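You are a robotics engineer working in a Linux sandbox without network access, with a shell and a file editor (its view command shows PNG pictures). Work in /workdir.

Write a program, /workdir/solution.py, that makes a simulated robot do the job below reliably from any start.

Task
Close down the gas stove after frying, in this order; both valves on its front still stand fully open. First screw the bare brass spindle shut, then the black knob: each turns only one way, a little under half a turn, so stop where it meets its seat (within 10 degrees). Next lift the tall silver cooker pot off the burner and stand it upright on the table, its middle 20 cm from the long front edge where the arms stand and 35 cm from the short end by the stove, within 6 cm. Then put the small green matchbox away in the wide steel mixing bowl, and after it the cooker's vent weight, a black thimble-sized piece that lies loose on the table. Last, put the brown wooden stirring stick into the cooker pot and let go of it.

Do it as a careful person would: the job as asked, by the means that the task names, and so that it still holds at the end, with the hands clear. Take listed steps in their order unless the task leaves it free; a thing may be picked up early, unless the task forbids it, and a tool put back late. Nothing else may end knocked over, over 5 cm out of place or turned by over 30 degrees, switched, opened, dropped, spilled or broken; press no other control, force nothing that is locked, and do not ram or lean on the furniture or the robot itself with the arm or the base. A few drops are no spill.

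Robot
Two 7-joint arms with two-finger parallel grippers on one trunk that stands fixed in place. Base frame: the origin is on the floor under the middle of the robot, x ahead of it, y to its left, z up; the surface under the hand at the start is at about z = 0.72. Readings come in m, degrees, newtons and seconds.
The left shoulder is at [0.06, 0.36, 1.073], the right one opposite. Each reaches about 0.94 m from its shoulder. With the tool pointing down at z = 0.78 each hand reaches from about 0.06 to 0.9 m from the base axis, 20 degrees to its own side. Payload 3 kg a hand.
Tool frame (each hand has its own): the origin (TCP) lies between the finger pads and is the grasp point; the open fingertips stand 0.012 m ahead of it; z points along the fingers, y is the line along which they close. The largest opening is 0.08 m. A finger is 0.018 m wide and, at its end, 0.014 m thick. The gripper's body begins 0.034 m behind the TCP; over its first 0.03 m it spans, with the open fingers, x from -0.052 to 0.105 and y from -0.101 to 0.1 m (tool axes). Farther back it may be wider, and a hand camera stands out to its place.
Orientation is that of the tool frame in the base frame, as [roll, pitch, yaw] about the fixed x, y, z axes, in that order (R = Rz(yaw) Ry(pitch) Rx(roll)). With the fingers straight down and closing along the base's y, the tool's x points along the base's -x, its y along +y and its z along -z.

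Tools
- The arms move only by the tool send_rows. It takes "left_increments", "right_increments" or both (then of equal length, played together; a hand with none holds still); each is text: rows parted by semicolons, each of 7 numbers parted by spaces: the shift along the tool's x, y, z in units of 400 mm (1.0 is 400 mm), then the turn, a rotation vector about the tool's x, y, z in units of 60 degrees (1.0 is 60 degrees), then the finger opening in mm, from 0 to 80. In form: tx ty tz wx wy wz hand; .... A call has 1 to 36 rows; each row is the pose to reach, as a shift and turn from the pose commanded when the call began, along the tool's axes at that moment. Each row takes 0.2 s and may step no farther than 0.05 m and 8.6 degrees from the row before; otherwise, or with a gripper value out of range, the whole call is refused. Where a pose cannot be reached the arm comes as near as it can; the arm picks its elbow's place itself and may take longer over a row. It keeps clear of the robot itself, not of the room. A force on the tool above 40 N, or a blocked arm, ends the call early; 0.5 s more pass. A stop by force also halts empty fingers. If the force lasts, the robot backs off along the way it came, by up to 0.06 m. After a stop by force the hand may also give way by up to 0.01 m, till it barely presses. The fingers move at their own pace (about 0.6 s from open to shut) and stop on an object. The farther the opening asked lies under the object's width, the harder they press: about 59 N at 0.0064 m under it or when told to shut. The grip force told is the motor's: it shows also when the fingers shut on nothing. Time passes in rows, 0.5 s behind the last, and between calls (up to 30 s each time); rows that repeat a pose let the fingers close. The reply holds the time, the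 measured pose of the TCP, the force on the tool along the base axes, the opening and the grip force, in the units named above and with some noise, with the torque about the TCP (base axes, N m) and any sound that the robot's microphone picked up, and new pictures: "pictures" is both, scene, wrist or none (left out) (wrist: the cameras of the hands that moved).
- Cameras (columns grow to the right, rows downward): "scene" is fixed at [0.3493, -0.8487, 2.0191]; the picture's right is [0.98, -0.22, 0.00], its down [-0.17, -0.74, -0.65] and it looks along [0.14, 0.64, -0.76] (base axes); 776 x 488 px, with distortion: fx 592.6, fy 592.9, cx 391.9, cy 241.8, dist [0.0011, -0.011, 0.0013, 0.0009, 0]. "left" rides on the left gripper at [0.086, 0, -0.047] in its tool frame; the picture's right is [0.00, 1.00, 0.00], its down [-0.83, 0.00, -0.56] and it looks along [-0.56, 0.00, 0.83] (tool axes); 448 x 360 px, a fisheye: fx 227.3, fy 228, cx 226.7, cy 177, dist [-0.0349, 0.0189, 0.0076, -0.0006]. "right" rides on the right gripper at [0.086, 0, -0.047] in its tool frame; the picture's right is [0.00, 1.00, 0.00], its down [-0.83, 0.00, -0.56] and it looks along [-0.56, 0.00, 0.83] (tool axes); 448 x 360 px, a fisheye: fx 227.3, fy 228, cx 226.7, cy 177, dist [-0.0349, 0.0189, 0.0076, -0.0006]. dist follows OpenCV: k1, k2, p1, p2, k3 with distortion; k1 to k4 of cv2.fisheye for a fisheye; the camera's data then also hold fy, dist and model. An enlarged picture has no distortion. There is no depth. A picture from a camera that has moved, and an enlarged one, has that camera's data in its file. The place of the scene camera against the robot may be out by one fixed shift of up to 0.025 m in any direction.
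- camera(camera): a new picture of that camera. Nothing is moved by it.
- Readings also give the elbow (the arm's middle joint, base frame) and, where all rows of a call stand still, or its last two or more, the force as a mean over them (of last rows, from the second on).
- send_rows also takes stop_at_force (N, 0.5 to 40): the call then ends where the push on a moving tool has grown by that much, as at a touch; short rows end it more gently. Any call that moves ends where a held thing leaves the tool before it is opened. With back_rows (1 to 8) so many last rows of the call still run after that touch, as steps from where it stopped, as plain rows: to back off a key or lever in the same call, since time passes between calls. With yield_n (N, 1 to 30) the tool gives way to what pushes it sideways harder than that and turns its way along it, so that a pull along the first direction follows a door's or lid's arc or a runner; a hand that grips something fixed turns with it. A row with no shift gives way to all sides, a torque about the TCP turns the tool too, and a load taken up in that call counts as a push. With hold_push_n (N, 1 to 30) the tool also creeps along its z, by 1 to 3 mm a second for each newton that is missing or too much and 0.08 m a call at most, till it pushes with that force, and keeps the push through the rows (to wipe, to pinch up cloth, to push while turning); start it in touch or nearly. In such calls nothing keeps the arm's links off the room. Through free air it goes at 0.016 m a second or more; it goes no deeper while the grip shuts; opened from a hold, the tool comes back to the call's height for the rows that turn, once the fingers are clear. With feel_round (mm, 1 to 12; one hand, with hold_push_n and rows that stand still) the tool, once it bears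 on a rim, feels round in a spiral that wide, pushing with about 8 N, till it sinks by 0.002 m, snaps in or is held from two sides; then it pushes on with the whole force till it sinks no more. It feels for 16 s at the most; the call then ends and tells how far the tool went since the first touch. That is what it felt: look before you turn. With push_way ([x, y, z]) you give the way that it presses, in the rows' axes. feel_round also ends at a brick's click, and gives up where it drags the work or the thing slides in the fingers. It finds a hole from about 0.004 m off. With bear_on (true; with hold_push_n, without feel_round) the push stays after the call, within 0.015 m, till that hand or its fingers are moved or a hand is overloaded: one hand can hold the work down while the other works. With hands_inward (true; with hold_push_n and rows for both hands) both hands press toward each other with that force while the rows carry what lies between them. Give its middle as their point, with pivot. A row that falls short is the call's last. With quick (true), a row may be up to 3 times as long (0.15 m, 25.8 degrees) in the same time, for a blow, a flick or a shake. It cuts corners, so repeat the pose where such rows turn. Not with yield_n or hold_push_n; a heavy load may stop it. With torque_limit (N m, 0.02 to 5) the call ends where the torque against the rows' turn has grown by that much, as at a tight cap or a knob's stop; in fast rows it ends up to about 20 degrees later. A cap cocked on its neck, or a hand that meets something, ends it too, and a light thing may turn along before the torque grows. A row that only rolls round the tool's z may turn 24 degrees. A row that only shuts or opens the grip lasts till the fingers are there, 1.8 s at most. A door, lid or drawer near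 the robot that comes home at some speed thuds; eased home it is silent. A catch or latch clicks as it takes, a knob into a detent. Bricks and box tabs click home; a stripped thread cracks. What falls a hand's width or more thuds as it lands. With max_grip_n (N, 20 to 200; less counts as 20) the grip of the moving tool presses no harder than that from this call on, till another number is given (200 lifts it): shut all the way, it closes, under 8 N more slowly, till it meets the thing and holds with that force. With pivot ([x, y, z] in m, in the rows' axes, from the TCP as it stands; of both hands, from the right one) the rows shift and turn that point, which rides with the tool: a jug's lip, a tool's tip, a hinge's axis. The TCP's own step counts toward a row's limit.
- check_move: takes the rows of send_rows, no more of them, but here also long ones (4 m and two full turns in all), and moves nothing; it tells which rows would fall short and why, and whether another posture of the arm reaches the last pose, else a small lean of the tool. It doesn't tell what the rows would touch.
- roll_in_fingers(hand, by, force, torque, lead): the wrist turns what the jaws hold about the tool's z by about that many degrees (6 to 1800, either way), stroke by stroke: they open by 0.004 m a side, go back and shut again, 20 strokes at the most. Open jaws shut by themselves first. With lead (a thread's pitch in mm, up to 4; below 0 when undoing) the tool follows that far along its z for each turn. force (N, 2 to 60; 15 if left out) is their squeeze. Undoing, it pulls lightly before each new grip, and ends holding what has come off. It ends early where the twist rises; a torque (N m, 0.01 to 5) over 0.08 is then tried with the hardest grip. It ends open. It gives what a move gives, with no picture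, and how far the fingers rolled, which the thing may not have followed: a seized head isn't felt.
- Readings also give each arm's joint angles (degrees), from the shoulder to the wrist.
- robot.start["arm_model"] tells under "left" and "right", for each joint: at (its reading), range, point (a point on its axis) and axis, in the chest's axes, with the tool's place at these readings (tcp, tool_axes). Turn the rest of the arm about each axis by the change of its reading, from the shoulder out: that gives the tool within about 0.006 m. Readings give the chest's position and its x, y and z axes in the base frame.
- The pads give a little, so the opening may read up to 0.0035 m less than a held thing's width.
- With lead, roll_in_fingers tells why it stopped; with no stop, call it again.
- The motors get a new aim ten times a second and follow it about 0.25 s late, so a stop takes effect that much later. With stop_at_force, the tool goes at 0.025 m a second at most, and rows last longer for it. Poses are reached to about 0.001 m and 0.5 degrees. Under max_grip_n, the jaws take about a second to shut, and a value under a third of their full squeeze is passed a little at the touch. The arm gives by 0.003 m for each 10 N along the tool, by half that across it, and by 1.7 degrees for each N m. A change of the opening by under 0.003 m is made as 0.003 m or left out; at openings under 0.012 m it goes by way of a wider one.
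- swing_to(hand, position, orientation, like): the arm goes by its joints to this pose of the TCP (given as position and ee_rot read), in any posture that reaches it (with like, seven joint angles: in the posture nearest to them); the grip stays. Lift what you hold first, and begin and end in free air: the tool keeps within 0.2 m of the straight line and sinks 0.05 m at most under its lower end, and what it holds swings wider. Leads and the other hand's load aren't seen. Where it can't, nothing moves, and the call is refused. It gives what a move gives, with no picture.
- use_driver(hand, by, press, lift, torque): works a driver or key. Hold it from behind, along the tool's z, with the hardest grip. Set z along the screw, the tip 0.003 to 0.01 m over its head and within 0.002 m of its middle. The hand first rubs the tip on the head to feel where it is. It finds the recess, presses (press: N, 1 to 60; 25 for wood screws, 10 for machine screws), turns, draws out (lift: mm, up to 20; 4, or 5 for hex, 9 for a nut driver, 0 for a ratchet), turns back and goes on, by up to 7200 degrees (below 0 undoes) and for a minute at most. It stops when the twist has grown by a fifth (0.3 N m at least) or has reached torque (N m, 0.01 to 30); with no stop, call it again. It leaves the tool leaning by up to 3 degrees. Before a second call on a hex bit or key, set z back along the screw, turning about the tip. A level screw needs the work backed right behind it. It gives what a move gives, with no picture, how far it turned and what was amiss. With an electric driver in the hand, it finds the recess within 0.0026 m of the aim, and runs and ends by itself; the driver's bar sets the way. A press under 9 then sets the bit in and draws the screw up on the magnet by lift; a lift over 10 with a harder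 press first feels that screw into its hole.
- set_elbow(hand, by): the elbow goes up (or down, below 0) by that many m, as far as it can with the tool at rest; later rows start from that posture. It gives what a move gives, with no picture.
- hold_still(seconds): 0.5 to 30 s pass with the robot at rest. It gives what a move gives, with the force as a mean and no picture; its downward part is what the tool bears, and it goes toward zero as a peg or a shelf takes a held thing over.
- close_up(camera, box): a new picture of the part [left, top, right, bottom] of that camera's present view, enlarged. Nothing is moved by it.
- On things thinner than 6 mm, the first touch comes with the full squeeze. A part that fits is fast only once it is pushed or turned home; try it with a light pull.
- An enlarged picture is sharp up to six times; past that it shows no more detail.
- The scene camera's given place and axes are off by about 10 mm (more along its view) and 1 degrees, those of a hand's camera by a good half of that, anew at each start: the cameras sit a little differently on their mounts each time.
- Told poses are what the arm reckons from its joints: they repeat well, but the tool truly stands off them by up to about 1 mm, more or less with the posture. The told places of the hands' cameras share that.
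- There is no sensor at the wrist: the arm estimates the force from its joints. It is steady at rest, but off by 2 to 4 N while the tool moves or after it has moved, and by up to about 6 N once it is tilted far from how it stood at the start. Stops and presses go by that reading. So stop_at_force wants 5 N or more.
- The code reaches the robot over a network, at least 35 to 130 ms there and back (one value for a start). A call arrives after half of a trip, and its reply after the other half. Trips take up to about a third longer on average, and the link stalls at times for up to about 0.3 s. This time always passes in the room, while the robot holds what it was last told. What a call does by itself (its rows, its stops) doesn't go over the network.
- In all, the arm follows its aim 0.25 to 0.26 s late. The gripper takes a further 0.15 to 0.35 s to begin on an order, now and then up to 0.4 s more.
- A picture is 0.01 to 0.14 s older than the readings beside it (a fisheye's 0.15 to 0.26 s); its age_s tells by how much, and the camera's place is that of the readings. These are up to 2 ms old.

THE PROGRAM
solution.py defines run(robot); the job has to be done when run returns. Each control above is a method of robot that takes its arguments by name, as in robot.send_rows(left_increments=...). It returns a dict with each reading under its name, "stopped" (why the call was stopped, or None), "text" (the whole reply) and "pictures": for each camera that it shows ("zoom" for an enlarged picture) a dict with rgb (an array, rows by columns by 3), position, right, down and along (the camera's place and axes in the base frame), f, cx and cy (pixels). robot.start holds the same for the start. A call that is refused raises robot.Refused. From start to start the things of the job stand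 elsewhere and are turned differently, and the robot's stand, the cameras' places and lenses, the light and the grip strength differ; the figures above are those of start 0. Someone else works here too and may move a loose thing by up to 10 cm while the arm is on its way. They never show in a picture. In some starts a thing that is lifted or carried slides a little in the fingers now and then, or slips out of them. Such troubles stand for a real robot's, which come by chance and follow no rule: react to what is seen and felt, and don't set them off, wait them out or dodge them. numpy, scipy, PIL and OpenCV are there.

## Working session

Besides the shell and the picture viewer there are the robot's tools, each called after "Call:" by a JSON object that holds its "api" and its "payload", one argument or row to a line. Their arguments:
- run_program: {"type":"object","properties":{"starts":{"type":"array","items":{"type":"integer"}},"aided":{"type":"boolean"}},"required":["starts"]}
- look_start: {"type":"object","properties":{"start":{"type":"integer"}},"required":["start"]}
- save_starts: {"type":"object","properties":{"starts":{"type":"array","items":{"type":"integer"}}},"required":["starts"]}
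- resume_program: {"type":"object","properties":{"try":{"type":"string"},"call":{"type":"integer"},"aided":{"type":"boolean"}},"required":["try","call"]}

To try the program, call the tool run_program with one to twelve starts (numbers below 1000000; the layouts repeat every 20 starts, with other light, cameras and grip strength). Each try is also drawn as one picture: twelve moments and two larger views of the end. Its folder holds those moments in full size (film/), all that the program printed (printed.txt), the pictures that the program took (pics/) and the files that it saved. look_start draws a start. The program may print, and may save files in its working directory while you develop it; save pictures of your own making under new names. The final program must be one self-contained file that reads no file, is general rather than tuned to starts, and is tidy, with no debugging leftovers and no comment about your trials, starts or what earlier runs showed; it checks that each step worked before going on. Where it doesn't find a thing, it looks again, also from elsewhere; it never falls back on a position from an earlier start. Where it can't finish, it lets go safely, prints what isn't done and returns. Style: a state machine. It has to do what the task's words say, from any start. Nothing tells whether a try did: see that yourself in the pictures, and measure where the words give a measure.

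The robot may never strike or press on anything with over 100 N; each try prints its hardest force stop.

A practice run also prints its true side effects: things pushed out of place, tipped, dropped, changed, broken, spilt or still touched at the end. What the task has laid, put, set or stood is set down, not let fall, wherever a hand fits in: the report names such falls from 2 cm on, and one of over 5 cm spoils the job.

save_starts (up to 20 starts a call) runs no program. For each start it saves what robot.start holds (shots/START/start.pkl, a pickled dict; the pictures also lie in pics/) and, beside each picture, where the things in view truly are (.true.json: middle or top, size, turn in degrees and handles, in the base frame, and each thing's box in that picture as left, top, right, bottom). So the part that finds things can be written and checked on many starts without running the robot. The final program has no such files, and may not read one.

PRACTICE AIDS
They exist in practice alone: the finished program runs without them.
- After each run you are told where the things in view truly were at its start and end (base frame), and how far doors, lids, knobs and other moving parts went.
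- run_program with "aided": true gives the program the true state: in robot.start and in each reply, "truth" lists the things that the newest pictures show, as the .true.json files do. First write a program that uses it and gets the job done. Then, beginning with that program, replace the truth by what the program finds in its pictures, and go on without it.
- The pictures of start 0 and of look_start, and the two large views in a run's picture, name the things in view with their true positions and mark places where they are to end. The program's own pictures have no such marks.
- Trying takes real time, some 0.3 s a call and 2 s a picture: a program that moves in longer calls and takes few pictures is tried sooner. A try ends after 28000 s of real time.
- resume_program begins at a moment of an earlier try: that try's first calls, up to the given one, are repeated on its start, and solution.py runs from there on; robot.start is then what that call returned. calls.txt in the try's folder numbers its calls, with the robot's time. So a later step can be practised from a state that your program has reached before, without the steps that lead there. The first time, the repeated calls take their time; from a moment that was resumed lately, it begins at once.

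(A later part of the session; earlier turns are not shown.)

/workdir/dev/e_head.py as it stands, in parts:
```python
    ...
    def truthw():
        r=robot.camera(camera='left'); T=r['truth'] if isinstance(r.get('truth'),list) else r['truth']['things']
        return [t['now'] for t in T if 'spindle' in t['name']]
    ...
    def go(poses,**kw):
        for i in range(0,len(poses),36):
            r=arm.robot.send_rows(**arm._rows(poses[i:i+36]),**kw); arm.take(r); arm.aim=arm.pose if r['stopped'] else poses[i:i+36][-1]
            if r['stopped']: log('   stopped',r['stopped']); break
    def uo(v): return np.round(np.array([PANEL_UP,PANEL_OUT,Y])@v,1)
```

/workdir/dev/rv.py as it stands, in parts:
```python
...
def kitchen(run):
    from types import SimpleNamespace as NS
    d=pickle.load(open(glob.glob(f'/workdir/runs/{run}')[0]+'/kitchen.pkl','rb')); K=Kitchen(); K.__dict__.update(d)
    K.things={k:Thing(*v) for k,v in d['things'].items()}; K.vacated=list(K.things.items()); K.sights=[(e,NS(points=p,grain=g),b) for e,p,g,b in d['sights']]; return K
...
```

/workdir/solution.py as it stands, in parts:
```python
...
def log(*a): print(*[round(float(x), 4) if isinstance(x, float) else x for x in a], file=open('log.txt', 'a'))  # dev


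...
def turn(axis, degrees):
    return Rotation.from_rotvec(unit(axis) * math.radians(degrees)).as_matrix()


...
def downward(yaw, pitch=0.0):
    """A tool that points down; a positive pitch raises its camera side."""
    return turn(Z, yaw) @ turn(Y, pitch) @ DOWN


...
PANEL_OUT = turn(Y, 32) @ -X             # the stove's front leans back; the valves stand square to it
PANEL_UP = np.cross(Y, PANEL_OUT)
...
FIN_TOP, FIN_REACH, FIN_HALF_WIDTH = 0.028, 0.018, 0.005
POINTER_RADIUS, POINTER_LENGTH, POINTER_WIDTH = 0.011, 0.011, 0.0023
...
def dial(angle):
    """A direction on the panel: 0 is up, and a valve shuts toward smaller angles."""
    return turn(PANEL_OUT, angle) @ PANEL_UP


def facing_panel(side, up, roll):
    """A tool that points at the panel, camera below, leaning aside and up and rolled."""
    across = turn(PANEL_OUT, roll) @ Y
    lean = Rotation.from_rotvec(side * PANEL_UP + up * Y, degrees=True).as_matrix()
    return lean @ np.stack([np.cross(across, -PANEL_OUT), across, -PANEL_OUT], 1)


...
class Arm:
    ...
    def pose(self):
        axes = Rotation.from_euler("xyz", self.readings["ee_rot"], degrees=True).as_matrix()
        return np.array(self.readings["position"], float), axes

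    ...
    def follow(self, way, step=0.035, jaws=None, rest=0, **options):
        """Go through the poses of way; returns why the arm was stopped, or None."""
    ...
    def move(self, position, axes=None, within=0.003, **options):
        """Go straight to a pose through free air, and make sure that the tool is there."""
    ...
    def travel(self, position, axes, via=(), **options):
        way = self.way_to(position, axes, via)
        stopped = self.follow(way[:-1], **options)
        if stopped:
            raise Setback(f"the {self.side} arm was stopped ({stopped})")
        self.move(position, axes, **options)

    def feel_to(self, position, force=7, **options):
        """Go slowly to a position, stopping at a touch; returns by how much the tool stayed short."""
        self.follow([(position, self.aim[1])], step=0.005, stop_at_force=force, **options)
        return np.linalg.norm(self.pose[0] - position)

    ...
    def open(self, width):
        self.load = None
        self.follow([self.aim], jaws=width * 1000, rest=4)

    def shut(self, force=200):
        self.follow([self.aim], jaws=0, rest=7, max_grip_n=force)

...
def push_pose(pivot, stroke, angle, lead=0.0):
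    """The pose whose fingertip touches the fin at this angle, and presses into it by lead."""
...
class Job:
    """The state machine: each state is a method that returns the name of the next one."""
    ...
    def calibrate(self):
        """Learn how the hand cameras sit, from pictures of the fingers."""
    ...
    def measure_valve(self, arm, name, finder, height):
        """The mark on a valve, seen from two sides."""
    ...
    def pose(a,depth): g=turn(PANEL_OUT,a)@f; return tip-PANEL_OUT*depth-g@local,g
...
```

```bash
cd /workdir && cat > /tmp/body.py <<'EOF'
    def drag(tag,p,f,n,d,press=14,steps=14,step=0.001):
        arm.move(p-n*0.004,f,step=0.008); F0=arm.force; k=-0.004
        while -(arm.force-F0)@n<press and k<0.02:
            k+=0.0015; arm.follow([(p+n*k,f)],rest=1)
        p0=arm.pose[0]; seq=[]
        for j in range(1,steps+1):
            arm.follow([(p+n*k+d*step*j,f)],rest=1); G=-(arm.force-F0); seq.append((round(G@n),round(G@d,1),round((arm.pose[0]-p0)@d*1000,1)))
            if seq[-1][2]>2.5: break
        log(tag,seq,arm.opening); arm.follow([(arm.pose[0]-n*0.006,f)],rest=1)
    f=facing_panel(0,0,180)
    arm.move(np.array([0.52,0.272,0.95]),downward(0)); arm.move(np.array([0.52,0.272,0.95]),downward(-165))
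    arm.move(tip+PANEL_OUT*0.1,f); arm.move(back,f); log(arm.readings['joint angles'])
    def pushin(tag):
        h=arm.aim[0]; F0=arm.force; p0=arm.pose[0]; seq=[]; o=arm.opening; g=arm.readings['gripper_force']
        for k in range(1,14):
            arm.follow([(h-PANEL_OUT*0.001*k,f)],rest=1); seq.append((round((arm.force-F0)@PANEL_OUT),round((p0-arm.pose[0])@PANEL_OUT*1000,1)))
            if seq[-1][1]>1.5 or seq[-1][0]>33: break
        log(tag,'open',o,arm.opening,'grip',g,arm.readings['gripper_force'],seq[-4:],uo(arm.force)); arm.follow([arm.pose]); arm.open(0.02)
    for dx,depth in((0,0.010),(0,0.003),(0,0.0015),(0,0.0005),(-0.006,0.008),(-0.008,0.008),(-0.009,0.008),(-0.010,0.008),(-0.011,0.008),(0.008,0.008),(0.009,0.008),(0.010,0.008),(0,0.017)):
        arm.jaws=20; arm.move(tip+PANEL_OUT*(0.012-depth)-f[:,0]*dx,f,step=0.006); arm.shut(20)
        if arm.opening>0.002: pushin((dx,depth))
        else: log((dx,depth),'missed'); arm.open(0.02)
    arm.move(back,f); arm.open(0.04)
    drag('inner face',tip+PANEL_OUT*0.004-Y*(0.02-0.0035),f,-Y,-PANEL_OUT)
    arm.move(back,f)
    # side load with a light grip
    arm.move(hold,step=0.006); arm.shut(20); F0=arm.force; p0=arm.pose[0]; seq=[]
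    for k in range(1,20):
        arm.follow([(hold+Y*0.001*k,f)],rest=1); seq.append((round((arm.force-F0)@Y),round((arm.pose[0]-p0)@Y*1000,1),arm.opening))
        if seq[-1][1]>2 or seq[-1][0]<-25: break
    log('side',arm.readings['gripper_force'],seq); arm.follow([(hold,f)]); arm.open(0.024); arm.move(back,f)
EOF
cat src/*.py dev/e_head.py /tmp/body.py > solution.py && python3 -m py_compile solution.py
```

```text
(no output)
```

Call:
{"api": "resume_program", "payload": {
  "try": "022_start18",
  "call": 76,
  "aided": true
}}

```text
start 18: the program ran to its end; ended at 335 s after 176 calls; force stops 0; side effects: none; picture: runs/037_start18/film.png
truly, at the start (base frame, m): brass gas spindle middle [0.661, 0.272, 0.795], turned to 160.0 degrees (shut 0.0, open 160.0); black gas knob middle [0.661, -0.092, 0.795], turned to 160.0 degrees (shut 0.0, open 160.0); pressure cooker pot middle [0.833, 0.253, 0.913], turned -90.0 degrees; cooking table top [0.535, -0.316, 0.72], turned -90.0 degrees; matchbox middle [0.572, 0.228, 0.727], turned -42.0 degrees; steel mixing bowl middle [0.28, -0.371, 0.751], turned 90.0 degrees; cooker vent weight middle [0.469, -0.473, 0.729], turned 102.0 degrees; wooden stirring stick middle [0.452, 0.157, 0.724], turned -94.0 degrees; power key middle [0.694, -0.147, 0.898], slid to -0.0 (shut 0.0, open 0.002); plus key middle [0.703, -0.107, 0.9], slid to -0.0 (shut 0.0, open 0.002); blue jar lid middle [0.598, -0.189, 0.838], turned -90.0 degrees; minus key middle [0.709, -0.017, 0.9], slid to -0.0 (shut 0.0, open 0.002); egg middle [0.823, -0.102, 0.927], turned 169.0 degrees; egg middle [0.83, -0.048, 0.927], turned 22.0 degrees; turmeric jar middle [0.598, -0.189, 0.781], turned -90.0 degrees
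truly, at the end (base frame, m): brass gas spindle middle [0.661, 0.272, 0.795], turned to 90.0 degrees (shut 0.0, open 160.0); black gas knob middle [0.661, -0.092, 0.795], turned to 160.0 degrees (shut 0.0, open 160.0); pressure cooker pot middle [0.833, 0.253, 0.913], turned -90.0 degrees; cooking table top [0.535, -0.316, 0.72], turned -90.0 degrees; matchbox middle [0.572, 0.228, 0.727], turned -42.0 degrees; steel mixing bowl middle [0.28, -0.371, 0.751], turned 90.0 degrees; cooker vent weight middle [0.469, -0.473, 0.729], turned 102.0 degrees; wooden stirring stick middle [0.452, 0.157, 0.724], turned -94.0 degrees; spent match middle [0.706, 0.221, 0.826], turned 47.0 degrees; bunched plastic bag middle [0.598, 0.32, 0.734]; eggshell piece middle [0.623, 0.248, 0.722], turned -130.0 degrees; onion peel middle [0.609, 0.309, 0.722], turned -70.0 degrees; dry peel flake middle [0.646, 0.23, 0.721], turned -100.0 degrees; spent match middle [0.733, 0.262, 0.826], turned 16.0 degrees; onion peel middle [0.583, 0.312, 0.722], turned 0.0 degrees; eggshell piece middle [0.628, 0.212, 0.722], turned -70.0 degrees
truly, parts that move: brass gas spindle turns from 0 (shut) to 160 (open) degrees: 160 at the start, 90 to 160 on the way, 90 at the end; black gas knob turns from 0 (shut) to 160 (open) degrees: 160 at the start, 160 to 160 on the way, 160 at the end; power key slides from 0 (shut) to 2 (open) mm: -0 at the start, -0 to -0 on the way, -0 at the end; plus key slides from 0 (shut) to 2 (open) mm: -0 at the start, -0 to -0 on the way, -0 at the end; minus key slides from 0 (shut) to 2 (open) mm: -0 at the start, -0 to -0 on the way, -0 at the end; matchbox tray slides from 0 (shut) to 36 (open) mm: 0 at the start, 0 to 0 on the way, 0 at the end
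```

```bash
cd /workdir && cat runs/037*/log.txt | cut -c1-420
```

```text
[124.9, -51.8, -122.2, 133.0, -161.4, 47.6, -53.7]
(0, 0.01) open 0.0069 0.0069 grip 35.6 36.2 [(16, 0.0), (20, 0.4), (20, 0.9), (20, 1.9)] [ 6.  23.8  1.3]
(0, 0.003) open 0.0067 0.0069 grip 22.1 22.5 [(9, 0.0), (12, 0.1), (13, 0.5), (14, 1.6)] [ 4.  16.4  0.3]
(0, 0.0015) open 0.0067 0.0067 grip 37.9 38.1 [(19, 0.0), (21, 0.1), (23, 0.5), (21, 2.1)] [ 4.4 24.1  2. ]
(0, 0.0005) missed
(-0.006, 0.008) open 0.0069 0.0069 grip 34.1 34.9 [(16, 0.0), (19, 0.6), (20, 1.1), (20, 2.2)] [ 5.4 23.5  1.1]
(-0.008, 0.008) open 0.0069 0.0069 grip 23.3 23.0 [(11, 0.1), (12, 0.1), (13, 1.3), (13, 2.1)] [ 4.6 16.3 -0.3]
(-0.009, 0.008) open 0.0069 0.0069 grip 34.6 35.2 [(15, 0.1), (19, 0.6), (19, 1.0), (20, 2.1)] [ 5.3 23.7  0.9]
stop left stopped in row 2 (left hand): the held thing left the tool; the commanded pose is now the measured one [0.6616 0.273  0.8094] [-0.7 -0.6  4.4] 0.0
(-0.01, 0.008) open 0.0067 0.0 grip 35.7 0.2 [(14, 0.0), (17, 0.1), (19, 1.0), (0, 7.7)] [ 3.4  2.9 -0.6]
(-0.011, 0.008) missed
(0.008, 0.008) open 0.0069 0.0069 grip 36.0 34.7 [(14, 0.1), (18, 0.1), (20, 0.4), (21, 1.6)] [ 5.7 24.9  5.6]
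stop left stopped in row 2 (left hand): the held thing left the tool; the commanded pose is now the measured one [0.6487 0.2715 0.7882] [-2.5  0.1  5.5] 0.0
(0.009, 0.008) open 0.0069 0.0 grip 36.3 0.0 [(10, 0.0), (15, 0.1), (17, 0.1), (2, 7.1)] [3.3 5.  0.1]
(0.01, 0.008) missed
(0, 0.017) open 0.0069 0.0071 grip 35.6 35.5 [(23, 1.5), (29, 1.5), (28, 1.5), (30, 1.6)] [ 4.6 33.9  3.1]
inner face [(17, 4.7, 0.4), (18, 5.4, 0.9), (17, 6.1, 2.1), (17, 7.3, 3.4)] 0.0418
side 34.1 [(-2, 0.0, 0.0069), (-5, 0.0, 0.0069), (-7, 0.0, 0.0069), (-9, 0.0, 0.0069), (-11, 0.0, 0.0069), (-13, 0.0, 0.0069), (-15, 0.0, 0.0069), (-18, 0.1, 0.0069), (-18, 0.1, 0.0069), (-20, 0.1, 0.0069), (-22, 0.1, 0.0069), (-24, 0.2, 0.0069), (-26, 0.2, 0.0069)]
```

```bash
cd /workdir && cat > /tmp/body.py <<'EOF'
    for tilt,xt,zt in((50,0,-0.003),(50,0,-0.006),(50,-0.001,-0.008),(50,-0.003,-0.009),(50,-0.005,-0.010),(50,-0.006,-0.012),(58,-0.005,-0.014)):
        f=facing_panel(0,tilt,0); p=tip-f@np.array([xt,0,zt]); arm.jaws=16
        arm.move(p+PANEL_OUT*0.03,f); short=arm.feel_to(p,force=8); F=arm.force
        arm.shut(); log((tilt,xt,zt),'short',round(short*1000,1),uo(F),'open',arm.opening,arm.readings['gripper_force'],uo(arm.force),truthw())
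        if arm.opening>0.002:
            q=arm.aim[0]-tip
            go([(tip+turn(PANEL_OUT,-a)@q,turn(PANEL_OUT,-a)@f) for a in np.linspace(0,10,6)[1:]]); log('    turned',truthw(),arm.opening,uo(arm.force))
            go([(tip+turn(PANEL_OUT,-a)@q,turn(PANEL_OUT,-a)@f) for a in np.linspace(10,0,6)[1:]]); log('    back',truthw(),arm.opening,uo(arm.force))
        arm.open(0.016); arm.move(p+PANEL_OUT*0.03,f,step=0.01)
    arm.move(back,first)
    f=facing_panel(0,0,180)
    arm.move(np.array([0.52,0.272,0.95]),downward(0)); arm.move(np.array([0.52,0.272,0.95]),downward(-165))
    arm.move(tip+PANEL_OUT*0.1,f); arm.move(back,f); arm.open(0.016)
    arm.move(tip-PANEL_OUT*0.004,step=0.006); F0=arm.force; seq=[]
    for k in range(5,16):
        arm.follow([(tip-PANEL_OUT*0.001*k,f)],rest=1); seq.append((round((arm.force-F0)@PANEL_OUT),round((tip-arm.pose[0])@PANEL_OUT*1000+12,1)))
        if seq[-1][0]>9: break
    log('open push in',seq)
    for depth in(0.017,0.018,0.019,0.020,0.021):
        if depth*1000>seq[-1][1]: break
        arm.move(tip+PANEL_OUT*(0.012-depth),f,step=0.005); arm.shut(); log(depth,arm.opening,truthw())
        go([(arm.aim[0],turn(PANEL_OUT,-a)@f) for a in np.linspace(0,10,6)[1:]]); log('    turned',truthw(),arm.opening,uo(arm.force))
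        go([(arm.aim[0],turn(PANEL_OUT,-a)@f) for a in np.linspace(10,0,6)[1:]]); log('    back',truthw(),arm.opening,uo(arm.force)); arm.open(0.016)
    arm.move(back,f)
EOF
cat src/*.py dev/e_head.py /tmp/body.py > solution.py && python3 -m py_compile solution.py
```

```text
(no output)
```

Call:
{"api": "resume_program", "payload": {
  "try": "022_start18",
  "call": 76,
  "aided": true
}}

```text
start 18: the program ran to its end; ended at 250 s after 117 calls; force stops 0; side effects: none; picture: runs/038_start18/film.png
truly, at the start (base frame, m): brass gas spindle middle [0.661, 0.272, 0.795], turned to 160.0 degrees (shut 0.0, open 160.0); black gas knob middle [0.661, -0.092, 0.795], turned to 160.0 degrees (shut 0.0, open 160.0); pressure cooker pot middle [0.833, 0.253, 0.913], turned -90.0 degrees; cooking table top [0.535, -0.316, 0.72], turned -90.0 degrees; matchbox middle [0.572, 0.228, 0.727], turned -42.0 degrees; steel mixing bowl middle [0.28, -0.371, 0.751], turned 90.0 degrees; cooker vent weight middle [0.469, -0.473, 0.729], turned 102.0 degrees; wooden stirring stick middle [0.452, 0.157, 0.724], turned -94.0 degrees; power key middle [0.694, -0.147, 0.898], slid to -0.0 (shut 0.0, open 0.002); plus key middle [0.703, -0.107, 0.9], slid to -0.0 (shut 0.0, open 0.002); blue jar lid middle [0.598, -0.189, 0.838], turned -90.0 degrees; minus key middle [0.709, -0.017, 0.9], slid to -0.0 (shut 0.0, open 0.002); egg middle [0.823, -0.102, 0.927], turned 169.0 degrees; egg middle [0.83, -0.048, 0.927], turned 22.0 degrees; turmeric jar middle [0.598, -0.189, 0.781], turned -90.0 degrees
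truly, at the end (base frame, m): brass gas spindle middle [0.661, 0.272, 0.795], turned to 90.6 degrees (shut 0.0, open 160.0); black gas knob middle [0.661, -0.092, 0.795], turned to 160.0 degrees (shut 0.0, open 160.0); pressure cooker pot middle [0.833, 0.253, 0.913], turned -90.0 degrees; cooking table top [0.535, -0.316, 0.72], turned -90.0 degrees; matchbox middle [0.572, 0.228, 0.727], turned -42.0 degrees; steel mixing bowl middle [0.28, -0.371, 0.751], turned 90.0 degrees; cooker vent weight middle [0.469, -0.473, 0.729], turned 102.0 degrees; wooden stirring stick middle [0.452, 0.157, 0.724], turned -94.0 degrees; spent match middle [0.706, 0.221, 0.826], turned 47.0 degrees; bunched plastic bag middle [0.598, 0.32, 0.734]; eggshell piece middle [0.623, 0.248, 0.722], turned -130.0 degrees; onion peel middle [0.609, 0.309, 0.722], turned -70.0 degrees; dry peel flake middle [0.646, 0.23, 0.721], turned -100.0 degrees; spent match middle [0.733, 0.262, 0.826], turned 16.0 degrees; eggshell piece middle [0.628, 0.212, 0.722], turned -70.0 degrees; eggshell piece middle [0.598, 0.333, 0.722], turned -140.0 degrees
truly, parts that move: brass gas spindle turns from 0 (shut) to 160 (open) degrees: 160 at the start, 89.6 to 160 on the way, 90.6 at the end; black gas knob turns from 0 (shut) to 160 (open) degrees: 160 at the start, 160 to 160 on the way, 160 at the end; power key slides from 0 (shut) to 2 (open) mm: -0 at the start, -0 to -0 on the way, -0 at the end; plus key slides from 0 (shut) to 2 (open) mm: -0 at the start, -0 to -0 on the way, -0 at the end; minus key slides from 0 (shut) to 2 (open) mm: -0 at the start, -0 to -0 on the way, -0 at the end; matchbox tray slides from 0 (shut) to 36 (open) mm: 0 at the start, 0 to 0 on the way, 0 at the end
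```

```bash
cd /workdir && cat $(ls -d runs/* | tail -1)/log.txt | cut -c1-420
```

```text
(50, 0, -0.003) short 1.0 [0.8 1.3 1.7] open 0.0069 50.7 [ 0.9  1.5 -1.9] [90.5]
    turned [89.9] 0.0069 [ 1.8 -0.9 -2.8]
    back [90.2] 0.0069 [-0.6  1.7 -1.5]
(50, 0, -0.006) short 0.7 [0.3 1.2 0. ] open 0.0069 51.3 [ 0.7 -0.  -2.7] [90.2]
    turned [89.8] 0.0069 [ 2.  -0.3 -3. ]
    back [90.9] 0.0069 [ 1.3 -0.5 -3.9]
(50, -0.001, -0.008) short 0.8 [0.7 2.8 0.2] open 0.0069 50.7 [ 1.5  1.  -2.4] [90.8]
    turned [89.6] 0.0069 [ 2.1 -0.7 -2.2]
    back [90.7] 0.0069 [ 0.5  2.  -2.4]
(50, -0.003, -0.009) short 0.7 [-0.1  2.2 -0.6] open 0.0067 51.5 [ 0.6  2.2 -2.6] [90.6]
    turned [90.0] 0.0067 [-0.1  3.9 -3.2]
    back [90.1] 0.0065 [ 0.   0.5 -4.3]
(50, -0.005, -0.01) short 0.6 [0.1 0.6 0.4] open 0.0 38.9 [-5.4 -0.3 -0.7] [89.9]
(50, -0.006, -0.012) short 0.2 [1.3 0.8 0. ] open 0.0 39.1 [-0.3  0.4  0.2] [89.9]
(58, -0.005, -0.014) short 0.7 [-0.5  0.8  0.3] open 0.0 39.0 [-0.3  0.5  0.5] [89.9]
open push in [(0, 16.4), (0, 17.7), (1, 19.0), (0, 20.0), (0, 20.8), (0, 21.7), (0, 22.6), (1, 23.5), (4, 23.5), (7, 23.5), (10, 23.5)]
0.017 0.0069 [89.9]
    turned [89.9] 0.0069 [ 2.8  2.3 -1.5]
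    back [90.3] 0.0069 [ 3.4  2.1 -4.1]
0.018 0.0069 [90.3]
    turned [90.0] 0.0069 [ 4.6  2.1 -3. ]
    back [90.3] 0.0069 [ 5.3  2.7 -3.9]
0.019 0.0069 [90.3]
    turned [89.7] 0.0069 [ 5.5  6.3 -0.3]
    back [90.6] 0.0069 [ 2.4  2.9 -0.3]
0.02 0.0069 [90.6]
    turned [89.7] 0.0069 [ 4.7  3.6 -1.1]
    back [90.6] 0.0069 [ 2.4  3.6 -0.5]
0.021 0.0069 [90.5]
    turned [89.8] 0.0069 [ 3.7  3.9 -0.1]
    back [90.6] 0.0069 [ 5.2  4.1 -0.7]
```

```bash
cd /workdir && cat > /tmp/body.py <<'EOF'
    def drag(tag,p,f,n,d,press=15,steps=16,step=0.0007):
        arm.move(p-n*0.004,f,step=0.008); F0=arm.force; k=-0.004
        while -(arm.force-F0)@n<press and k<0.015:
            k+=0.0015; arm.follow([(p+n*k,f)],rest=1)
        p0=arm.pose[0]; seq=[]; give0=(p0-arm.aim[0])
        for j in range(1,steps+1):
            arm.follow([(p+n*k+d*step*j,f)],rest=1); G=-(arm.force-F0); seq.append((round(G@n),round(G@d,1),round((arm.pose[0]-p0)@d*1000,1)))
            if seq[-1][2]>1.5: break
        log(tag,'contact at',np.round(f.T@(p0-p)*1000,1),seq[-5:],arm.opening); arm.follow([(arm.pose[0]-n*0.006,f)],rest=1)
    # slip force by direction in the pad's plane
    f=facing_panel(0,40,0)
    for ang in(0,20,45,70,90,-45):
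        d=turn(Y,ang)@X
        arm.jaws=20; arm.move(tip-PANEL_OUT*0.003,f,step=0.006); arm.shut(20)
        h=arm.aim[0]; F0=arm.force; p0=arm.pose[0]; seq=[]
        for k in range(1,18):
            arm.follow([(h+d*0.001*k,f)],rest=1); seq.append((round(-(arm.force-F0)@d,1),round((arm.pose[0]-p0)@d*1000,1)))
            if seq[-1][1]>2 or seq[-1][0]>30: break
        log('dir',ang,arm.readings['gripper_force'],seq[-4:],np.round((arm.pose[0]-p0)*1000,1),arm.force-F0); arm.follow([arm.pose]); arm.open(0.02)
    arm.move(back,first)
    f=facing_panel(0,0,180)
    arm.move(np.array([0.52,0.272,0.95]),downward(0)); arm.move(np.array([0.52,0.272,0.95]),downward(-165))
    arm.move(tip+PANEL_OUT*0.1,f); arm.move(back,f); arm.open(0.04)
    for th in(30,45,60,75,88):
        # spindle centre in the tool frame, touching the far side edge of the finger at +y
        m=np.array([-math.sin(math.radians(th)),-math.cos(math.radians(th)),0]); c=np.array([-0.0088,0.02,0.004])+m*0.0035
        drag(('side edge',th),tip-f@c,f,f@m,-PANEL_OUT); arm.move(arm.aim[0]+PANEL_OUT*0.015,f)
    for y in(0.003,0.007,0.011):
        m=np.array([-1.0,0,0]); c=np.array([-0.0088,0.02+y,0.004])+m*0.0035
        drag(('side face',y),tip-f@c,f,f@m,-PANEL_OUT); arm.move(arm.aim[0]+PANEL_OUT*0.015,f)
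    for y in(-0.002,0.002,0.007,0.012,0.016):
        m=np.array([0,0,1.0]); c=np.array([0,0.02+y,0.012])
        drag(('tip face',y),tip-f@c,f,f@m,-PANEL_UP); arm.move(arm.aim[0]+PANEL_OUT*0.005,f)
    arm.move(back,f)
EOF
cat src/*.py dev/e_head.py /tmp/body.py > solution.py && python3 -m py_compile solution.py
```

```text
(no output)
```

Call:
{"api": "resume_program", "payload": {
  "try": "022_start18",
  "call": 76
}}

```text
start 18: the program ran to its end; ended at 474 s after 337 calls; force stops 2, the hardest at 41 N; side effects: none; picture: runs/039_start18/film.png
truly, at the start (base frame, m): brass gas spindle middle [0.661, 0.272, 0.795], turned to 160.0 degrees (shut 0.0, open 160.0); black gas knob middle [0.661, -0.092, 0.795], turned to 160.0 degrees (shut 0.0, open 160.0); pressure cooker pot middle [0.833, 0.253, 0.913], turned -90.0 degrees; cooking table top [0.535, -0.316, 0.72], turned -90.0 degrees; matchbox middle [0.572, 0.228, 0.727], turned -42.0 degrees; steel mixing bowl middle [0.28, -0.371, 0.751], turned 90.0 degrees; cooker vent weight middle [0.469, -0.473, 0.729], turned 102.0 degrees; wooden stirring stick middle [0.452, 0.157, 0.724], turned -94.0 degrees; power key middle [0.694, -0.147, 0.898], slid to -0.0 (shut 0.0, open 0.002); plus key middle [0.703, -0.107, 0.9], slid to -0.0 (shut 0.0, open 0.002); blue jar lid middle [0.598, -0.189, 0.838], turned -90.0 degrees; minus key middle [0.709, -0.017, 0.9], slid to -0.0 (shut 0.0, open 0.002); egg middle [0.823, -0.102, 0.927], turned 169.0 degrees; egg middle [0.83, -0.048, 0.927], turned 22.0 degrees; turmeric jar middle [0.598, -0.189, 0.781], turned -90.0 degrees
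truly, at the end (base frame, m): brass gas spindle middle [0.662, 0.272, 0.795], turned to 90.3 degrees (shut 0.0, open 160.0); black gas knob middle [0.661, -0.092, 0.795], turned to 160.0 degrees (shut 0.0, open 160.0); pressure cooker pot middle [0.833, 0.253, 0.913], turned -90.0 degrees; cooking table top [0.535, -0.316, 0.72], turned -90.0 degrees; matchbox middle [0.572, 0.228, 0.727], turned -42.0 degrees; steel mixing bowl middle [0.28, -0.371, 0.751], turned 90.0 degrees; cooker vent weight middle [0.469, -0.473, 0.729], turned 102.0 degrees; wooden stirring stick middle [0.452, 0.157, 0.724], turned -94.0 degrees; spent match middle [0.706, 0.221, 0.826], turned 47.0 degrees; bunched plastic bag middle [0.598, 0.32, 0.734]; eggshell piece middle [0.623, 0.248, 0.722], turned -130.0 degrees; spent match middle [0.733, 0.262, 0.826], turned 16.0 degrees; onion peel middle [0.609, 0.309, 0.722], turned -70.0 degrees; dry peel flake middle [0.646, 0.23, 0.721], turned -100.0 degrees; eggshell piece middle [0.628, 0.212, 0.722], turned -70.0 degrees; onion peel middle [0.583, 0.312, 0.722], turned 0.0 degrees
truly, parts that move: brass gas spindle turns from 0 (shut) to 160 (open) degrees: 160 at the start, 89.9 to 160 on the way, 90.3 at the end; black gas knob turns from 0 (shut) to 160 (open) degrees: 160 at the start, 160 to 160 on the way, 160 at the end; power key slides from 0 (shut) to 2 (open) mm: -0 at the start, -0 to -0 on the way, -0 at the end; plus key slides from 0 (shut) to 2 (open) mm: -0 at the start, -0 to -0 on the way, -0 at the end; minus key slides from 0 (shut) to 2 (open) mm: -0 at the start, -0 to -0 on the way, -0 at the end; matchbox tray slides from 0 (shut) to 36 (open) mm: 0 at the start, 0 to 0 on the way, 0 at the end
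```

```bash
cd /workdir && cat $(ls -d runs/* | tail -1)/log.txt | cut -c1-420
```

```text
stop left stopped in row 2 (left hand): the force on the tool passed its limit at 41 N (the readings are from after the stop); the commanded pose is now the measured one [0.6567 0.2718 0.7988] [-2.7 -1.   2.5] 0.0069
dir 0 35.8 [(21.9, 0.2), (24.7, 0.5), (2.4, 1.7), (24.7, 3.0)] [ 3.   0.1 -0.3] [-24.7   2.6   5.4]
dir 20 22.9 [(13.6, 0.1), (18.4, 0.3), (17.6, 2.0), (20.5, 2.1)] [ 2.   0.  -0.5] [-19.1   0.2   7.4]
stop left stopped in row 2 (left hand): the force on the tool passed its limit at 40 N (the readings are from after the stop); the commanded pose is now the measured one [0.6573 0.272  0.7972] [-5.7 -1.3  5.6] 0.0069
dir 45 35.2 [(18.4, 0.0), (22.8, 0.4), (22.9, 0.8), (6.0, 2.4)] [ 2.2 -0.1 -1.2] [-5.1 -0.4  3.4]
dir 70 36.0 [(19.0, 0.0), (20.1, 0.7), (20.2, 1.7), (20.1, 3.0)] [ 1.8 -0.1 -2.5] [-10.7   3.2  17.5]
dir 90 36.6 [(18.5, 0.4), (20.2, 0.9), (20.3, 1.5), (20.7, 2.9)] [ 0.9 -0.1 -2.9] [-5.8  3.1 20.7]
dir -45 21.3 [(13.0, 0.3), (15.1, 0.5), (15.9, 0.6), (11.9, 2.8)] [ 2.3 -0.1  1.7] [-11.8   0.4  -5. ]
('side edge', 30) contact at [-4.2 -0.2 -0.2] [(15, -1.5, 0.0), (16, 0.3, 0.3), (16, 0.2, 0.3), (16, 1.6, 1.0), (15, 2.0, 2.0)] 0.0412
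('side edge', 45) contact at [-8.1  0.1 -0.3] [(14, 1.7, 0.2), (14, 1.7, 0.2), (13, 3.5, 0.7), (12, 3.8, 1.2), (11, 2.8, 2.0)] 0.0416
('side edge', 60) contact at [-0.1 -0.3  0.7] [(18, 0.8, 0.0), (19, 2.5, 0.1), (19, 4.2, 0.1), (17, 5.8, 0.1), (7, -0.6, 2.2)] 0.0409
('side edge', 75) contact at [ 0.5 -0.7  0.3] [(18, 3.4, 0.1), (17, 4.9, 0.1), (18, 7.3, 0.8), (18, 7.5, 0.8), (17, 8.0, 1.9)] 0.0401
('side edge', 88) contact at [ 0.1 -1.4  0.3] [(18, 2.9, 0.1), (19, 5.8, 0.3), (19, 6.0, 0.3), (18, 7.2, 1.3), (18, 7.2, 1.7)] 0.0399
('side face', 0.003) contact at [ 0.  -1.4  0.5] [(18, 2.9, 0.0), (17, 4.6, 0.1), (16, 4.3, 0.6), (17, 5.1, 1.3), (17, 6.8, 1.9)] 0.0399
('side face', 0.007) contact at [-2.  -1.2  0.8] [(18, 15.7, 0.4), (19, 17.4, 0.5), (18, 17.4, 1.2), (19, 17.6, 1.3), (17, 19.4, 1.8)] 0.0397
('side face', 0.011) contact at [-2.1 -1.2 -0. ] [(18, 12.4, 0.4), (18, 15.7, 0.6), (18, 15.4, 0.6), (16, 16.0, 1.4), (18, 17.6, 2.0)] 0.0397
('tip face', -0.002) contact at [-0.6 -0.8  0.8] [(17, 2.5, 0.0), (18, 5.2, 0.1), (18, 5.0, 0.7), (18, 4.8, 0.7), (18, 5.8, 1.8)] 0.0397
('tip face', 0.002) contact at [-0.9 -0.9  1. ] [(17, 5.1, 0.1), (17, 5.2, 0.1), (19, 7.3, 0.2), (17, 8.2, 0.8), (16, 8.9, 2.1)] 0.0399
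('tip face', 0.007) contact at [-0.7 -0.7  2. ] [(17, 17.0, 0.3), (17, 17.1, 0.4), (17, 19.7, 0.5), (17, 19.8, 0.5), (18, 21.5, 0.6)] 0.0397
('tip face', 0.012) contact at [ 2.1 -0.3  1.7] [(17, 11.9, 0.7), (17, 14.5, 0.9), (15, 15.1, 1.2), (14, 15.1, 1.3), (16, 16.8, 2.0)] 0.0399
('tip face', 0.016) contact at [2.3 0.1 1.9] [(17, 16.1, 1.0), (16, 16.1, 1.2), (17, 17.3, 1.5), (17, 17.4, 1.5), (17, 17.5, 2.7)] 0.0399
short left [0.634  0.3079 0.8113] [2.4 0.1 3.2] 1.2 [120.9, -52.1, -122.3, 131.6, -162.3, 43.7, -55.6]
```

```bash
cd /workdir
cat > /tmp/body.py <<'EOF'
    arm.move(back,first); J=Job(robot); J.left=J.arms[0]; J.left.aim=arm.aim; J.left.readings=arm.readings
    J.calibrate(); arm=J.right; pivot=np.array([0.671,-0.092,0.788]); J.kitchen.valves['knob']=pivot; arm.shut()
    def tk():
        r=robot.camera(camera='right'); T=r['truth'] if isinstance(r.get('truth'),list) else r['truth']['things']
        return [t['now'] for t in T if 'gas knob' in t['name']]
    mark=J.measure_valve(arm,'knob',find_pointer,FIN_TOP); angle=160; pivot=mark.point-PANEL_OUT*FIN_TOP-dial(angle)*POINTER_RADIUS
    position,axes=push_pose(pivot,0,angle,lead=-0.005)
    arm.travel(position-axes[:,2]*0.06,axes); arm.move(position-axes[:,2]*0.025); arm.feel_to(position,force=10)
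    for a in list(range(160,104,-5))+list(np.arange(104,66,-1.5)):
        arm.follow([push_pose(pivot,0,a,0.005)],step=0.002,rest=1); t=tk(); b=dial((t or [a])[0]+90)
        log(a,t,'give',round((arm.pose[0]-arm.aim[0])@b*1000,1),np.round(np.array([PANEL_OUT,np.cross(b,PANEL_OUT),b])@arm.force,1))
    position,axes=push_pose(pivot,0,70,lead=-0.004); arm.follow([(position,axes),(position-axes[:,2]*0.06,axes)],step=0.01)
EOF
cat src/*.py dev/e_head.py /tmp/body.py > solution.py && python3 -m py_compile solution.py
```

```text
(no output)
```

Call:
{"api": "resume_program", "payload": {
  "try": "022_start18",
  "call": 76,
  "aided": true
}}

```text
start 18: the program ran to its end; ended at 174 s after 99 calls; force stops 0; side effects: none; picture: runs/040_start18/film.png
truly, at the start (base frame, m): brass gas spindle middle [0.661, 0.272, 0.795], turned to 160.0 degrees (shut 0.0, open 160.0); black gas knob middle [0.661, -0.092, 0.795], turned to 160.0 degrees (shut 0.0, open 160.0); pressure cooker pot middle [0.833, 0.253, 0.913], turned -90.0 degrees; cooking table top [0.535, -0.316, 0.72], turned -90.0 degrees; matchbox middle [0.572, 0.228, 0.727], turned -42.0 degrees; steel mixing bowl middle [0.28, -0.371, 0.751], turned 90.0 degrees; cooker vent weight middle [0.469, -0.473, 0.729], turned 102.0 degrees; wooden stirring stick middle [0.452, 0.157, 0.724], turned -94.0 degrees; power key middle [0.694, -0.147, 0.898], slid to -0.0 (shut 0.0, open 0.002); plus key middle [0.703, -0.107, 0.9], slid to -0.0 (shut 0.0, open 0.002); blue jar lid middle [0.598, -0.189, 0.838], turned -90.0 degrees; minus key middle [0.709, -0.017, 0.9], slid to -0.0 (shut 0.0, open 0.002); egg middle [0.823, -0.102, 0.927], turned 169.0 degrees; egg middle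 [0.83, -0.048, 0.927], turned 22.0 degrees; turmeric jar middle [0.598, -0.189, 0.781], turned -90.0 degrees
truly, at the end (base frame, m): brass gas spindle middle [0.661, 0.272, 0.795], turned to 90.2 degrees (shut 0.0, open 160.0); black gas knob middle [0.661, -0.092, 0.795], turned to 85.9 degrees (shut 0.0, open 160.0); pressure cooker pot middle [0.833, 0.253, 0.913], turned -90.0 degrees; cooking table top [0.535, -0.316, 0.72], turned -90.0 degrees; matchbox middle [0.572, 0.228, 0.727], turned -42.0 degrees; steel mixing bowl middle [0.28, -0.371, 0.751], turned 90.0 degrees; cooker vent weight middle [0.469, -0.473, 0.729], turned 102.0 degrees; wooden stirring stick middle [0.452, 0.157, 0.724], turned -94.0 degrees; eggshell half middle [0.576, -0.061, 0.732], turned 110.0 degrees; eggshell half middle [0.623, -0.041, 0.732], turned -40.0 degrees; eggshell half middle [0.616, -0.084, 0.732], turned 10.0 degrees; eggshell half middle [0.563, -0.107, 0.732], turned 160.0 degrees; eggshell half middle [0.622, -0.126, 0.732], turned 60.0 degrees; eggshell half middle [0.648, 0.031, 0.732], turned -90.0 degrees; minus key middle [0.709, -0.017, 0.9], slid to -0.0 (shut 0.0, open 0.002); blue jar lid middle [0.598, -0.189, 0.838], turned -90.0 degrees
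truly, parts that move: brass gas spindle turns from 0 (shut) to 160 (open) degrees: 160 at the start, 90.2 to 160 on the way, 90.2 at the end; black gas knob turns from 0 (shut) to 160 (open) degrees: 160 at the start, 85.9 to 160 on the way, 85.9 at the end; power key slides from 0 (shut) to 2 (open) mm: -0 at the start, -0 to -0 on the way, -0 at the end; plus key slides from 0 (shut) to 2 (open) mm: -0 at the start, -0 to -0 on the way, -0 at the end; minus key slides from 0 (shut) to 2 (open) mm: -0 at the start, -0 to -0 on the way, -0 at the end; matchbox tray slides from 0 (shut) to 36 (open) mm: 0 at the start, 0 to 0 on the way, 0 at the end
```

```bash
cd /workdir && cat $(ls -d runs/* | tail -1)/log.txt | cut -c1-420
```

```text
valve knob [ 0.6415 -0.0894  0.7936] 0.0003 [160, 160]
160 [160.0] give 3.9 [ 2.8 -1.8  4. ]
155 [157.7] give 4.8 [ 1.9 -3.3  5.6]
150 [154.7] give 4.7 [ 1.5 -2.4  6.6]
145 [148.7] give 5.3 [ 0.3 -2.   5.2]
140 [144.4] give 5.0 [ 1.7 -2.8  5.7]
135 [139.9] give 5.2 [ 0.  -1.6  6. ]
130 [136.3] give 5.5 [ 0.6 -1.2  6.4]
125 [133.3] give 5.4 [ 1.1 -1.2  5.8]
120 [129.6] give 5.8 [1.2 0.1 7. ]
115 [125.5] give 5.3 [-0.1 -0.7  6.5]
110 [124.7] give 6.3 [ 0.1 -0.2  8. ]
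105 [120.1] give 6.3 [ 0.1 -0.4  8.9]
104.0 [117.9] give 6.2 [-1.5  1.1  8.3]
102.5 [117.4] give 6.4 [-1.5  1.   8.3]
101.0 [116.4] give 6.5 [-1.5  2.4  8.6]
99.5 [115.9] give 6.7 [-1.5  2.6  8.2]
98.0 [113.3] give 6.4 [-0.7  2.7  8.7]
96.5 [112.4] give 6.6 [-1.   2.4  8.8]
95.0 [110.8] give 6.6 [-1.2  2.3  8.8]
93.5 [107.7] give 6.0 [-1.4  1.   8.2]
92.0 [106.0] give 6.0 [-1.   1.8  8. ]
90.5 [105.0] give 5.9 [-0.9  1.8  8.4]
89.0 [103.5] give 6.1 [-1.3  1.3  8.3]
87.5 [102.7] give 6.3 [-1.3  1.2  8.2]
86.0 [100.1] give 6.1 [-1.4  1.2  8.6]
84.5 [99.8] give 6.5 [-1.3  1.2  8.4]
83.0 [98.9] give 6.5 [-0.8  2.2  8.8]
81.5 [90.0] give 5.9 [-1.4  2.2  8.5]
80.0 [89.5] give 4.5 [-1.9  1.8 11.1]
78.5 [89.4] give 4.9 [-2.1  1.8 11.1]
77.0 [89.3] give 5.1 [-1.8  3.2 11.9]
75.5 [89.2] give 5.3 [-3.4  3.6 13.2]
74.0 [89.2] give 5.7 [-3.3  3.5 13.3]
72.5 [89.1] give 6.1 [-3.3  3.8 13.4]
71.0 [89.1] give 6.3 [-3.5  3.6 13.6]
69.5 [89.0] give 6.5 [-3.5  3.5 13.3]
68.0 [88.3] give 6.5 [-4.8  5.2 14.6]
66.5 [87.1] give 6.7 [-4.6  5.  14.5]
```

```bash
cd /workdir
cat > /tmp/body.py <<'EOF'
    def probe(p,f,d,most=12):
        arm.follow([(p,f)],rest=1); F0=arm.force; seq=[]
        for k in range(1,most):
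            arm.follow([(p+d*0.001*k,f)],rest=1); seq.append((round(-(arm.force-F0)@d),round((arm.pose[0]-p)@d*1000,1)))
            if seq[-1][0]>7: break
        arm.follow([(p,f)],rest=1); return seq[-3:]
    for tilt,xt,zt in((58,-0.004,-0.013),(58,-0.002,-0.015),(58,-0.005,-0.018),(58,-0.007,-0.022)):
        f=facing_panel(0,tilt,0); p=tip-f@np.array([xt,0,zt]); arm.jaws=16
        arm.move(p+PANEL_OUT*0.03,f); short=arm.feel_to(p,force=8); F=arm.force
        arm.shut(); log((tilt,xt,zt),'short',round(short*1000,1),uo(F),'open',arm.opening,arm.readings['gripper_force'],uo(arm.force),truthw())
        log('  +y',probe(p,f,Y)); log('  -y',probe(p,f,-Y)); log('  pad',probe(p,f,-f[:,2],6)); log('  in',probe(p,f,-PANEL_OUT,9))
        arm.open(0.016); arm.move(p+PANEL_OUT*0.03,f,step=0.01)
    arm.move(back,first)
EOF
cat src/*.py dev/e_head.py /tmp/body.py > solution.py && python3 -m py_compile solution.py
```

```text
(no output)
```

Call:
{"api": "resume_program", "payload": {
  "try": "022_start18",
  "call": 76,
  "aided": true
}}

```text
start 18: the program ran to its end; ended at 300 s after 185 calls; force stops 0; side effects: none; picture: runs/041_start18/film.png
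truly, at the start (base frame, m): brass gas spindle middle [0.661, 0.272, 0.795], turned to 160.0 degrees (shut 0.0, open 160.0); black gas knob middle [0.661, -0.092, 0.795], turned to 160.0 degrees (shut 0.0, open 160.0); pressure cooker pot middle [0.833, 0.253, 0.913], turned -90.0 degrees; cooking table top [0.535, -0.316, 0.72], turned -90.0 degrees; matchbox middle [0.572, 0.228, 0.727], turned -42.0 degrees; steel mixing bowl middle [0.28, -0.371, 0.751], turned 90.0 degrees; cooker vent weight middle [0.469, -0.473, 0.729], turned 102.0 degrees; wooden stirring stick middle [0.452, 0.157, 0.724], turned -94.0 degrees; power key middle [0.694, -0.147, 0.898], slid to -0.0 (shut 0.0, open 0.002); plus key middle [0.703, -0.107, 0.9], slid to -0.0 (shut 0.0, open 0.002); blue jar lid middle [0.598, -0.189, 0.838], turned -90.0 degrees; minus key middle [0.709, -0.017, 0.9], slid to -0.0 (shut 0.0, open 0.002); egg middle [0.823, -0.102, 0.927], turned 169.0 degrees; egg middle [0.83, -0.048, 0.927], turned 22.0 degrees; turmeric jar middle [0.598, -0.189, 0.781], turned -90.0 degrees
truly, at the end (base frame, m): brass gas spindle middle [0.661, 0.272, 0.795], turned to 90.1 degrees (shut 0.0, open 160.0); black gas knob middle [0.661, -0.092, 0.795], turned to 160.0 degrees (shut 0.0, open 160.0); pressure cooker pot middle [0.833, 0.253, 0.913], turned -90.0 degrees; cooking table top [0.535, -0.316, 0.72], turned -90.0 degrees; matchbox middle [0.572, 0.228, 0.727], turned -42.0 degrees; steel mixing bowl middle [0.28, -0.371, 0.751], turned 90.0 degrees; cooker vent weight middle [0.469, -0.473, 0.729], turned 102.0 degrees; wooden stirring stick middle [0.452, 0.157, 0.724], turned -94.0 degrees; bunched plastic bag middle [0.598, 0.32, 0.734]; eggshell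 piece middle [0.623, 0.248, 0.722], turned -130.0 degrees; onion peel middle [0.609, 0.309, 0.722], turned -70.0 degrees; dry peel flake middle [0.646, 0.23, 0.721], turned -100.0 degrees; spent match middle [0.733, 0.262, 0.826], turned 16.0 degrees; onion peel middle [0.583, 0.312, 0.722], turned 0.0 degrees; eggshell piece middle [0.628, 0.212, 0.722], turned -70.0 degrees; eggshell piece middle [0.598, 0.333, 0.722], turned -140.0 degrees
truly, parts that move: brass gas spindle turns from 0 (shut) to 160 (open) degrees: 160 at the start, 90.1 to 160 on the way, 90.1 at the end; black gas knob turns from 0 (shut) to 160 (open) degrees: 160 at the start, 160 to 160 on the way, 160 at the end; power key slides from 0 (shut) to 2 (open) mm: -0 at the start, -0 to -0 on the way, -0 at the end; plus key slides from 0 (shut) to 2 (open) mm: -0 at the start, -0 to -0 on the way, -0 at the end; minus key slides from 0 (shut) to 2 (open) mm: -0 at the start, -0 to -0 on the way, -0 at the end; matchbox tray slides from 0 (shut) to 36 (open) mm: 0 at the start, 0 to 0 on the way, 0 at the end
```

```bash
cd /workdir && cat $(ls -d runs/* | tail -1)/log.txt | cut -c1-420
```

```text
(58, -0.004, -0.013) short 0.9 [-0.8  1.4  0.3] open 0.0 39.3 [-0.8  1.4  0.3] [90.5]
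  +y [(4, 4.7), (7, 5.0), (9, 5.1)]
  -y [(5, 5.6), (7, 5.6), (9, 5.6)]
  pad [(3, -0.0), (5, 0.2), (8, 0.3)]
  in [(0, 5.8), (0, 6.6), (4, 6.8)]
(58, -0.002, -0.015) short 0.7 [ 0.1 -0.5 -0.5] open 0.0 39.1 [ 0.2 -0.5 -0.4] [90.3]
  +y [(6, 5.1), (7, 5.3), (8, 5.4)]
  -y [(5, 5.8), (7, 5.9), (9, 5.9)]
  pad [(3, 1.0), (5, 1.0), (8, 1.3)]
  in [(0, 3.9), (5, 4.0), (8, 4.1)]
(58, -0.005, -0.018) short 0.9 [-0.1 -0.3  0.8] open 0.0 39.7 [-0.1 -0.3  0.7] [90.2]
  +y [(4, 8.0), (6, 8.0), (8, 8.1)]
  -y [(3, 8.4), (3, 8.4), (6, 8.6)]
  pad [(1, 2.8), (2, 3.9), (2, 5.0)]
  in [(1, 4.9), (4, 5.1), (8, 5.1)]
(58, -0.007, -0.022) short 1.3 [0.5 0.7 0.2] open 0.0 38.9 [0.2 0.7 0.3] [90.1]
  +y [(2, 8.8), (3, 9.7), (5, 10.0)]
  -y [(0, 8.8), (1, 9.2), (1, 10.6)]
  pad [(1, 3.2), (1, 4.1), (1, 5.2)]
  in [(4, -0.1), (5, 0.1), (10, 0.5)]
```

```bash
cd /workdir
cat > /tmp/body.py <<'EOF'
    def scan(tag,p,f,d,n):
        arm.jaws=20; arm.move(p,f,step=0.006); arm.shut(20); F0=arm.force; seq=[]; k=0; g=arm.readings['gripper_force']
        while k<40:
            k+=1; s=arm.follow([(p+d*0.001*k,f)],rest=1); q=arm.pose; t=q[1].T@(tip-q[0])*1000
            seq.append((round(-(arm.force-F0)@d),round(t[0],1),round(t[2],1),round(arm.opening*1e4)))
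            if s or seq[-1][0]>33 or (q[0]-p)@d>n: break
        log(tag,g,arm.readings['gripper_force'],seq); arm.follow([arm.pose]); arm.open(0.02)
    f=facing_panel(0,40,0)
    scan('tilt40',tip+PANEL_OUT*0.006,f,-PANEL_OUT,0.014)
    scan('tilt40 again',tip+PANEL_OUT*0.006,f,-PANEL_OUT,0.014)
    scan('tilt40 low',tip+PANEL_OUT*0.004-PANEL_UP*0.003,f,-PANEL_OUT,0.012)
    arm.move(back,first)
    f=facing_panel(0,0,180)
    arm.move(np.array([0.52,0.272,0.95]),downward(0)); arm.move(np.array([0.52,0.272,0.95]),downward(-165))
    arm.move(tip+PANEL_OUT*0.1,f); arm.move(back,f)
    scan('inline',tip+PANEL_OUT*0.008,f,-PANEL_OUT,0.017)
    scan('inline 4',tip+PANEL_OUT*0.008+PANEL_UP*0.0045,f,-PANEL_OUT,0.017)
    arm.move(back,f); arm.open(0.02)
    # white tip face on the spindle's end
    local=np.array([0,0.01+0.0095,0.011])
    def pose(a,depth): g=turn(PANEL_OUT,a)@f; return tip-PANEL_OUT*depth-g@local,g
    arm.move(*pose(0,-0.006)); F0=arm.force; d=0.004
    while (arm.force-F0)@PANEL_OUT<30 and d<0.013: d+=0.001; arm.follow([pose(0,d)],step=0.003,rest=1)
    log('press',d,uo(arm.force),truthw())
    for a in range(4,25,4): arm.follow([pose(-a,d)],rest=1); log(' turned',a,uo(arm.force),truthw(),uo((arm.pose[0]-pose(-a,0)[0])*1000))
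    arm.follow([pose(-24,-0.008)]); arm.move(back,f)
EOF
cat src/*.py dev/e_head.py /tmp/body.py > solution.py && python3 -m py_compile solution.py
```

```text
(no output)
```

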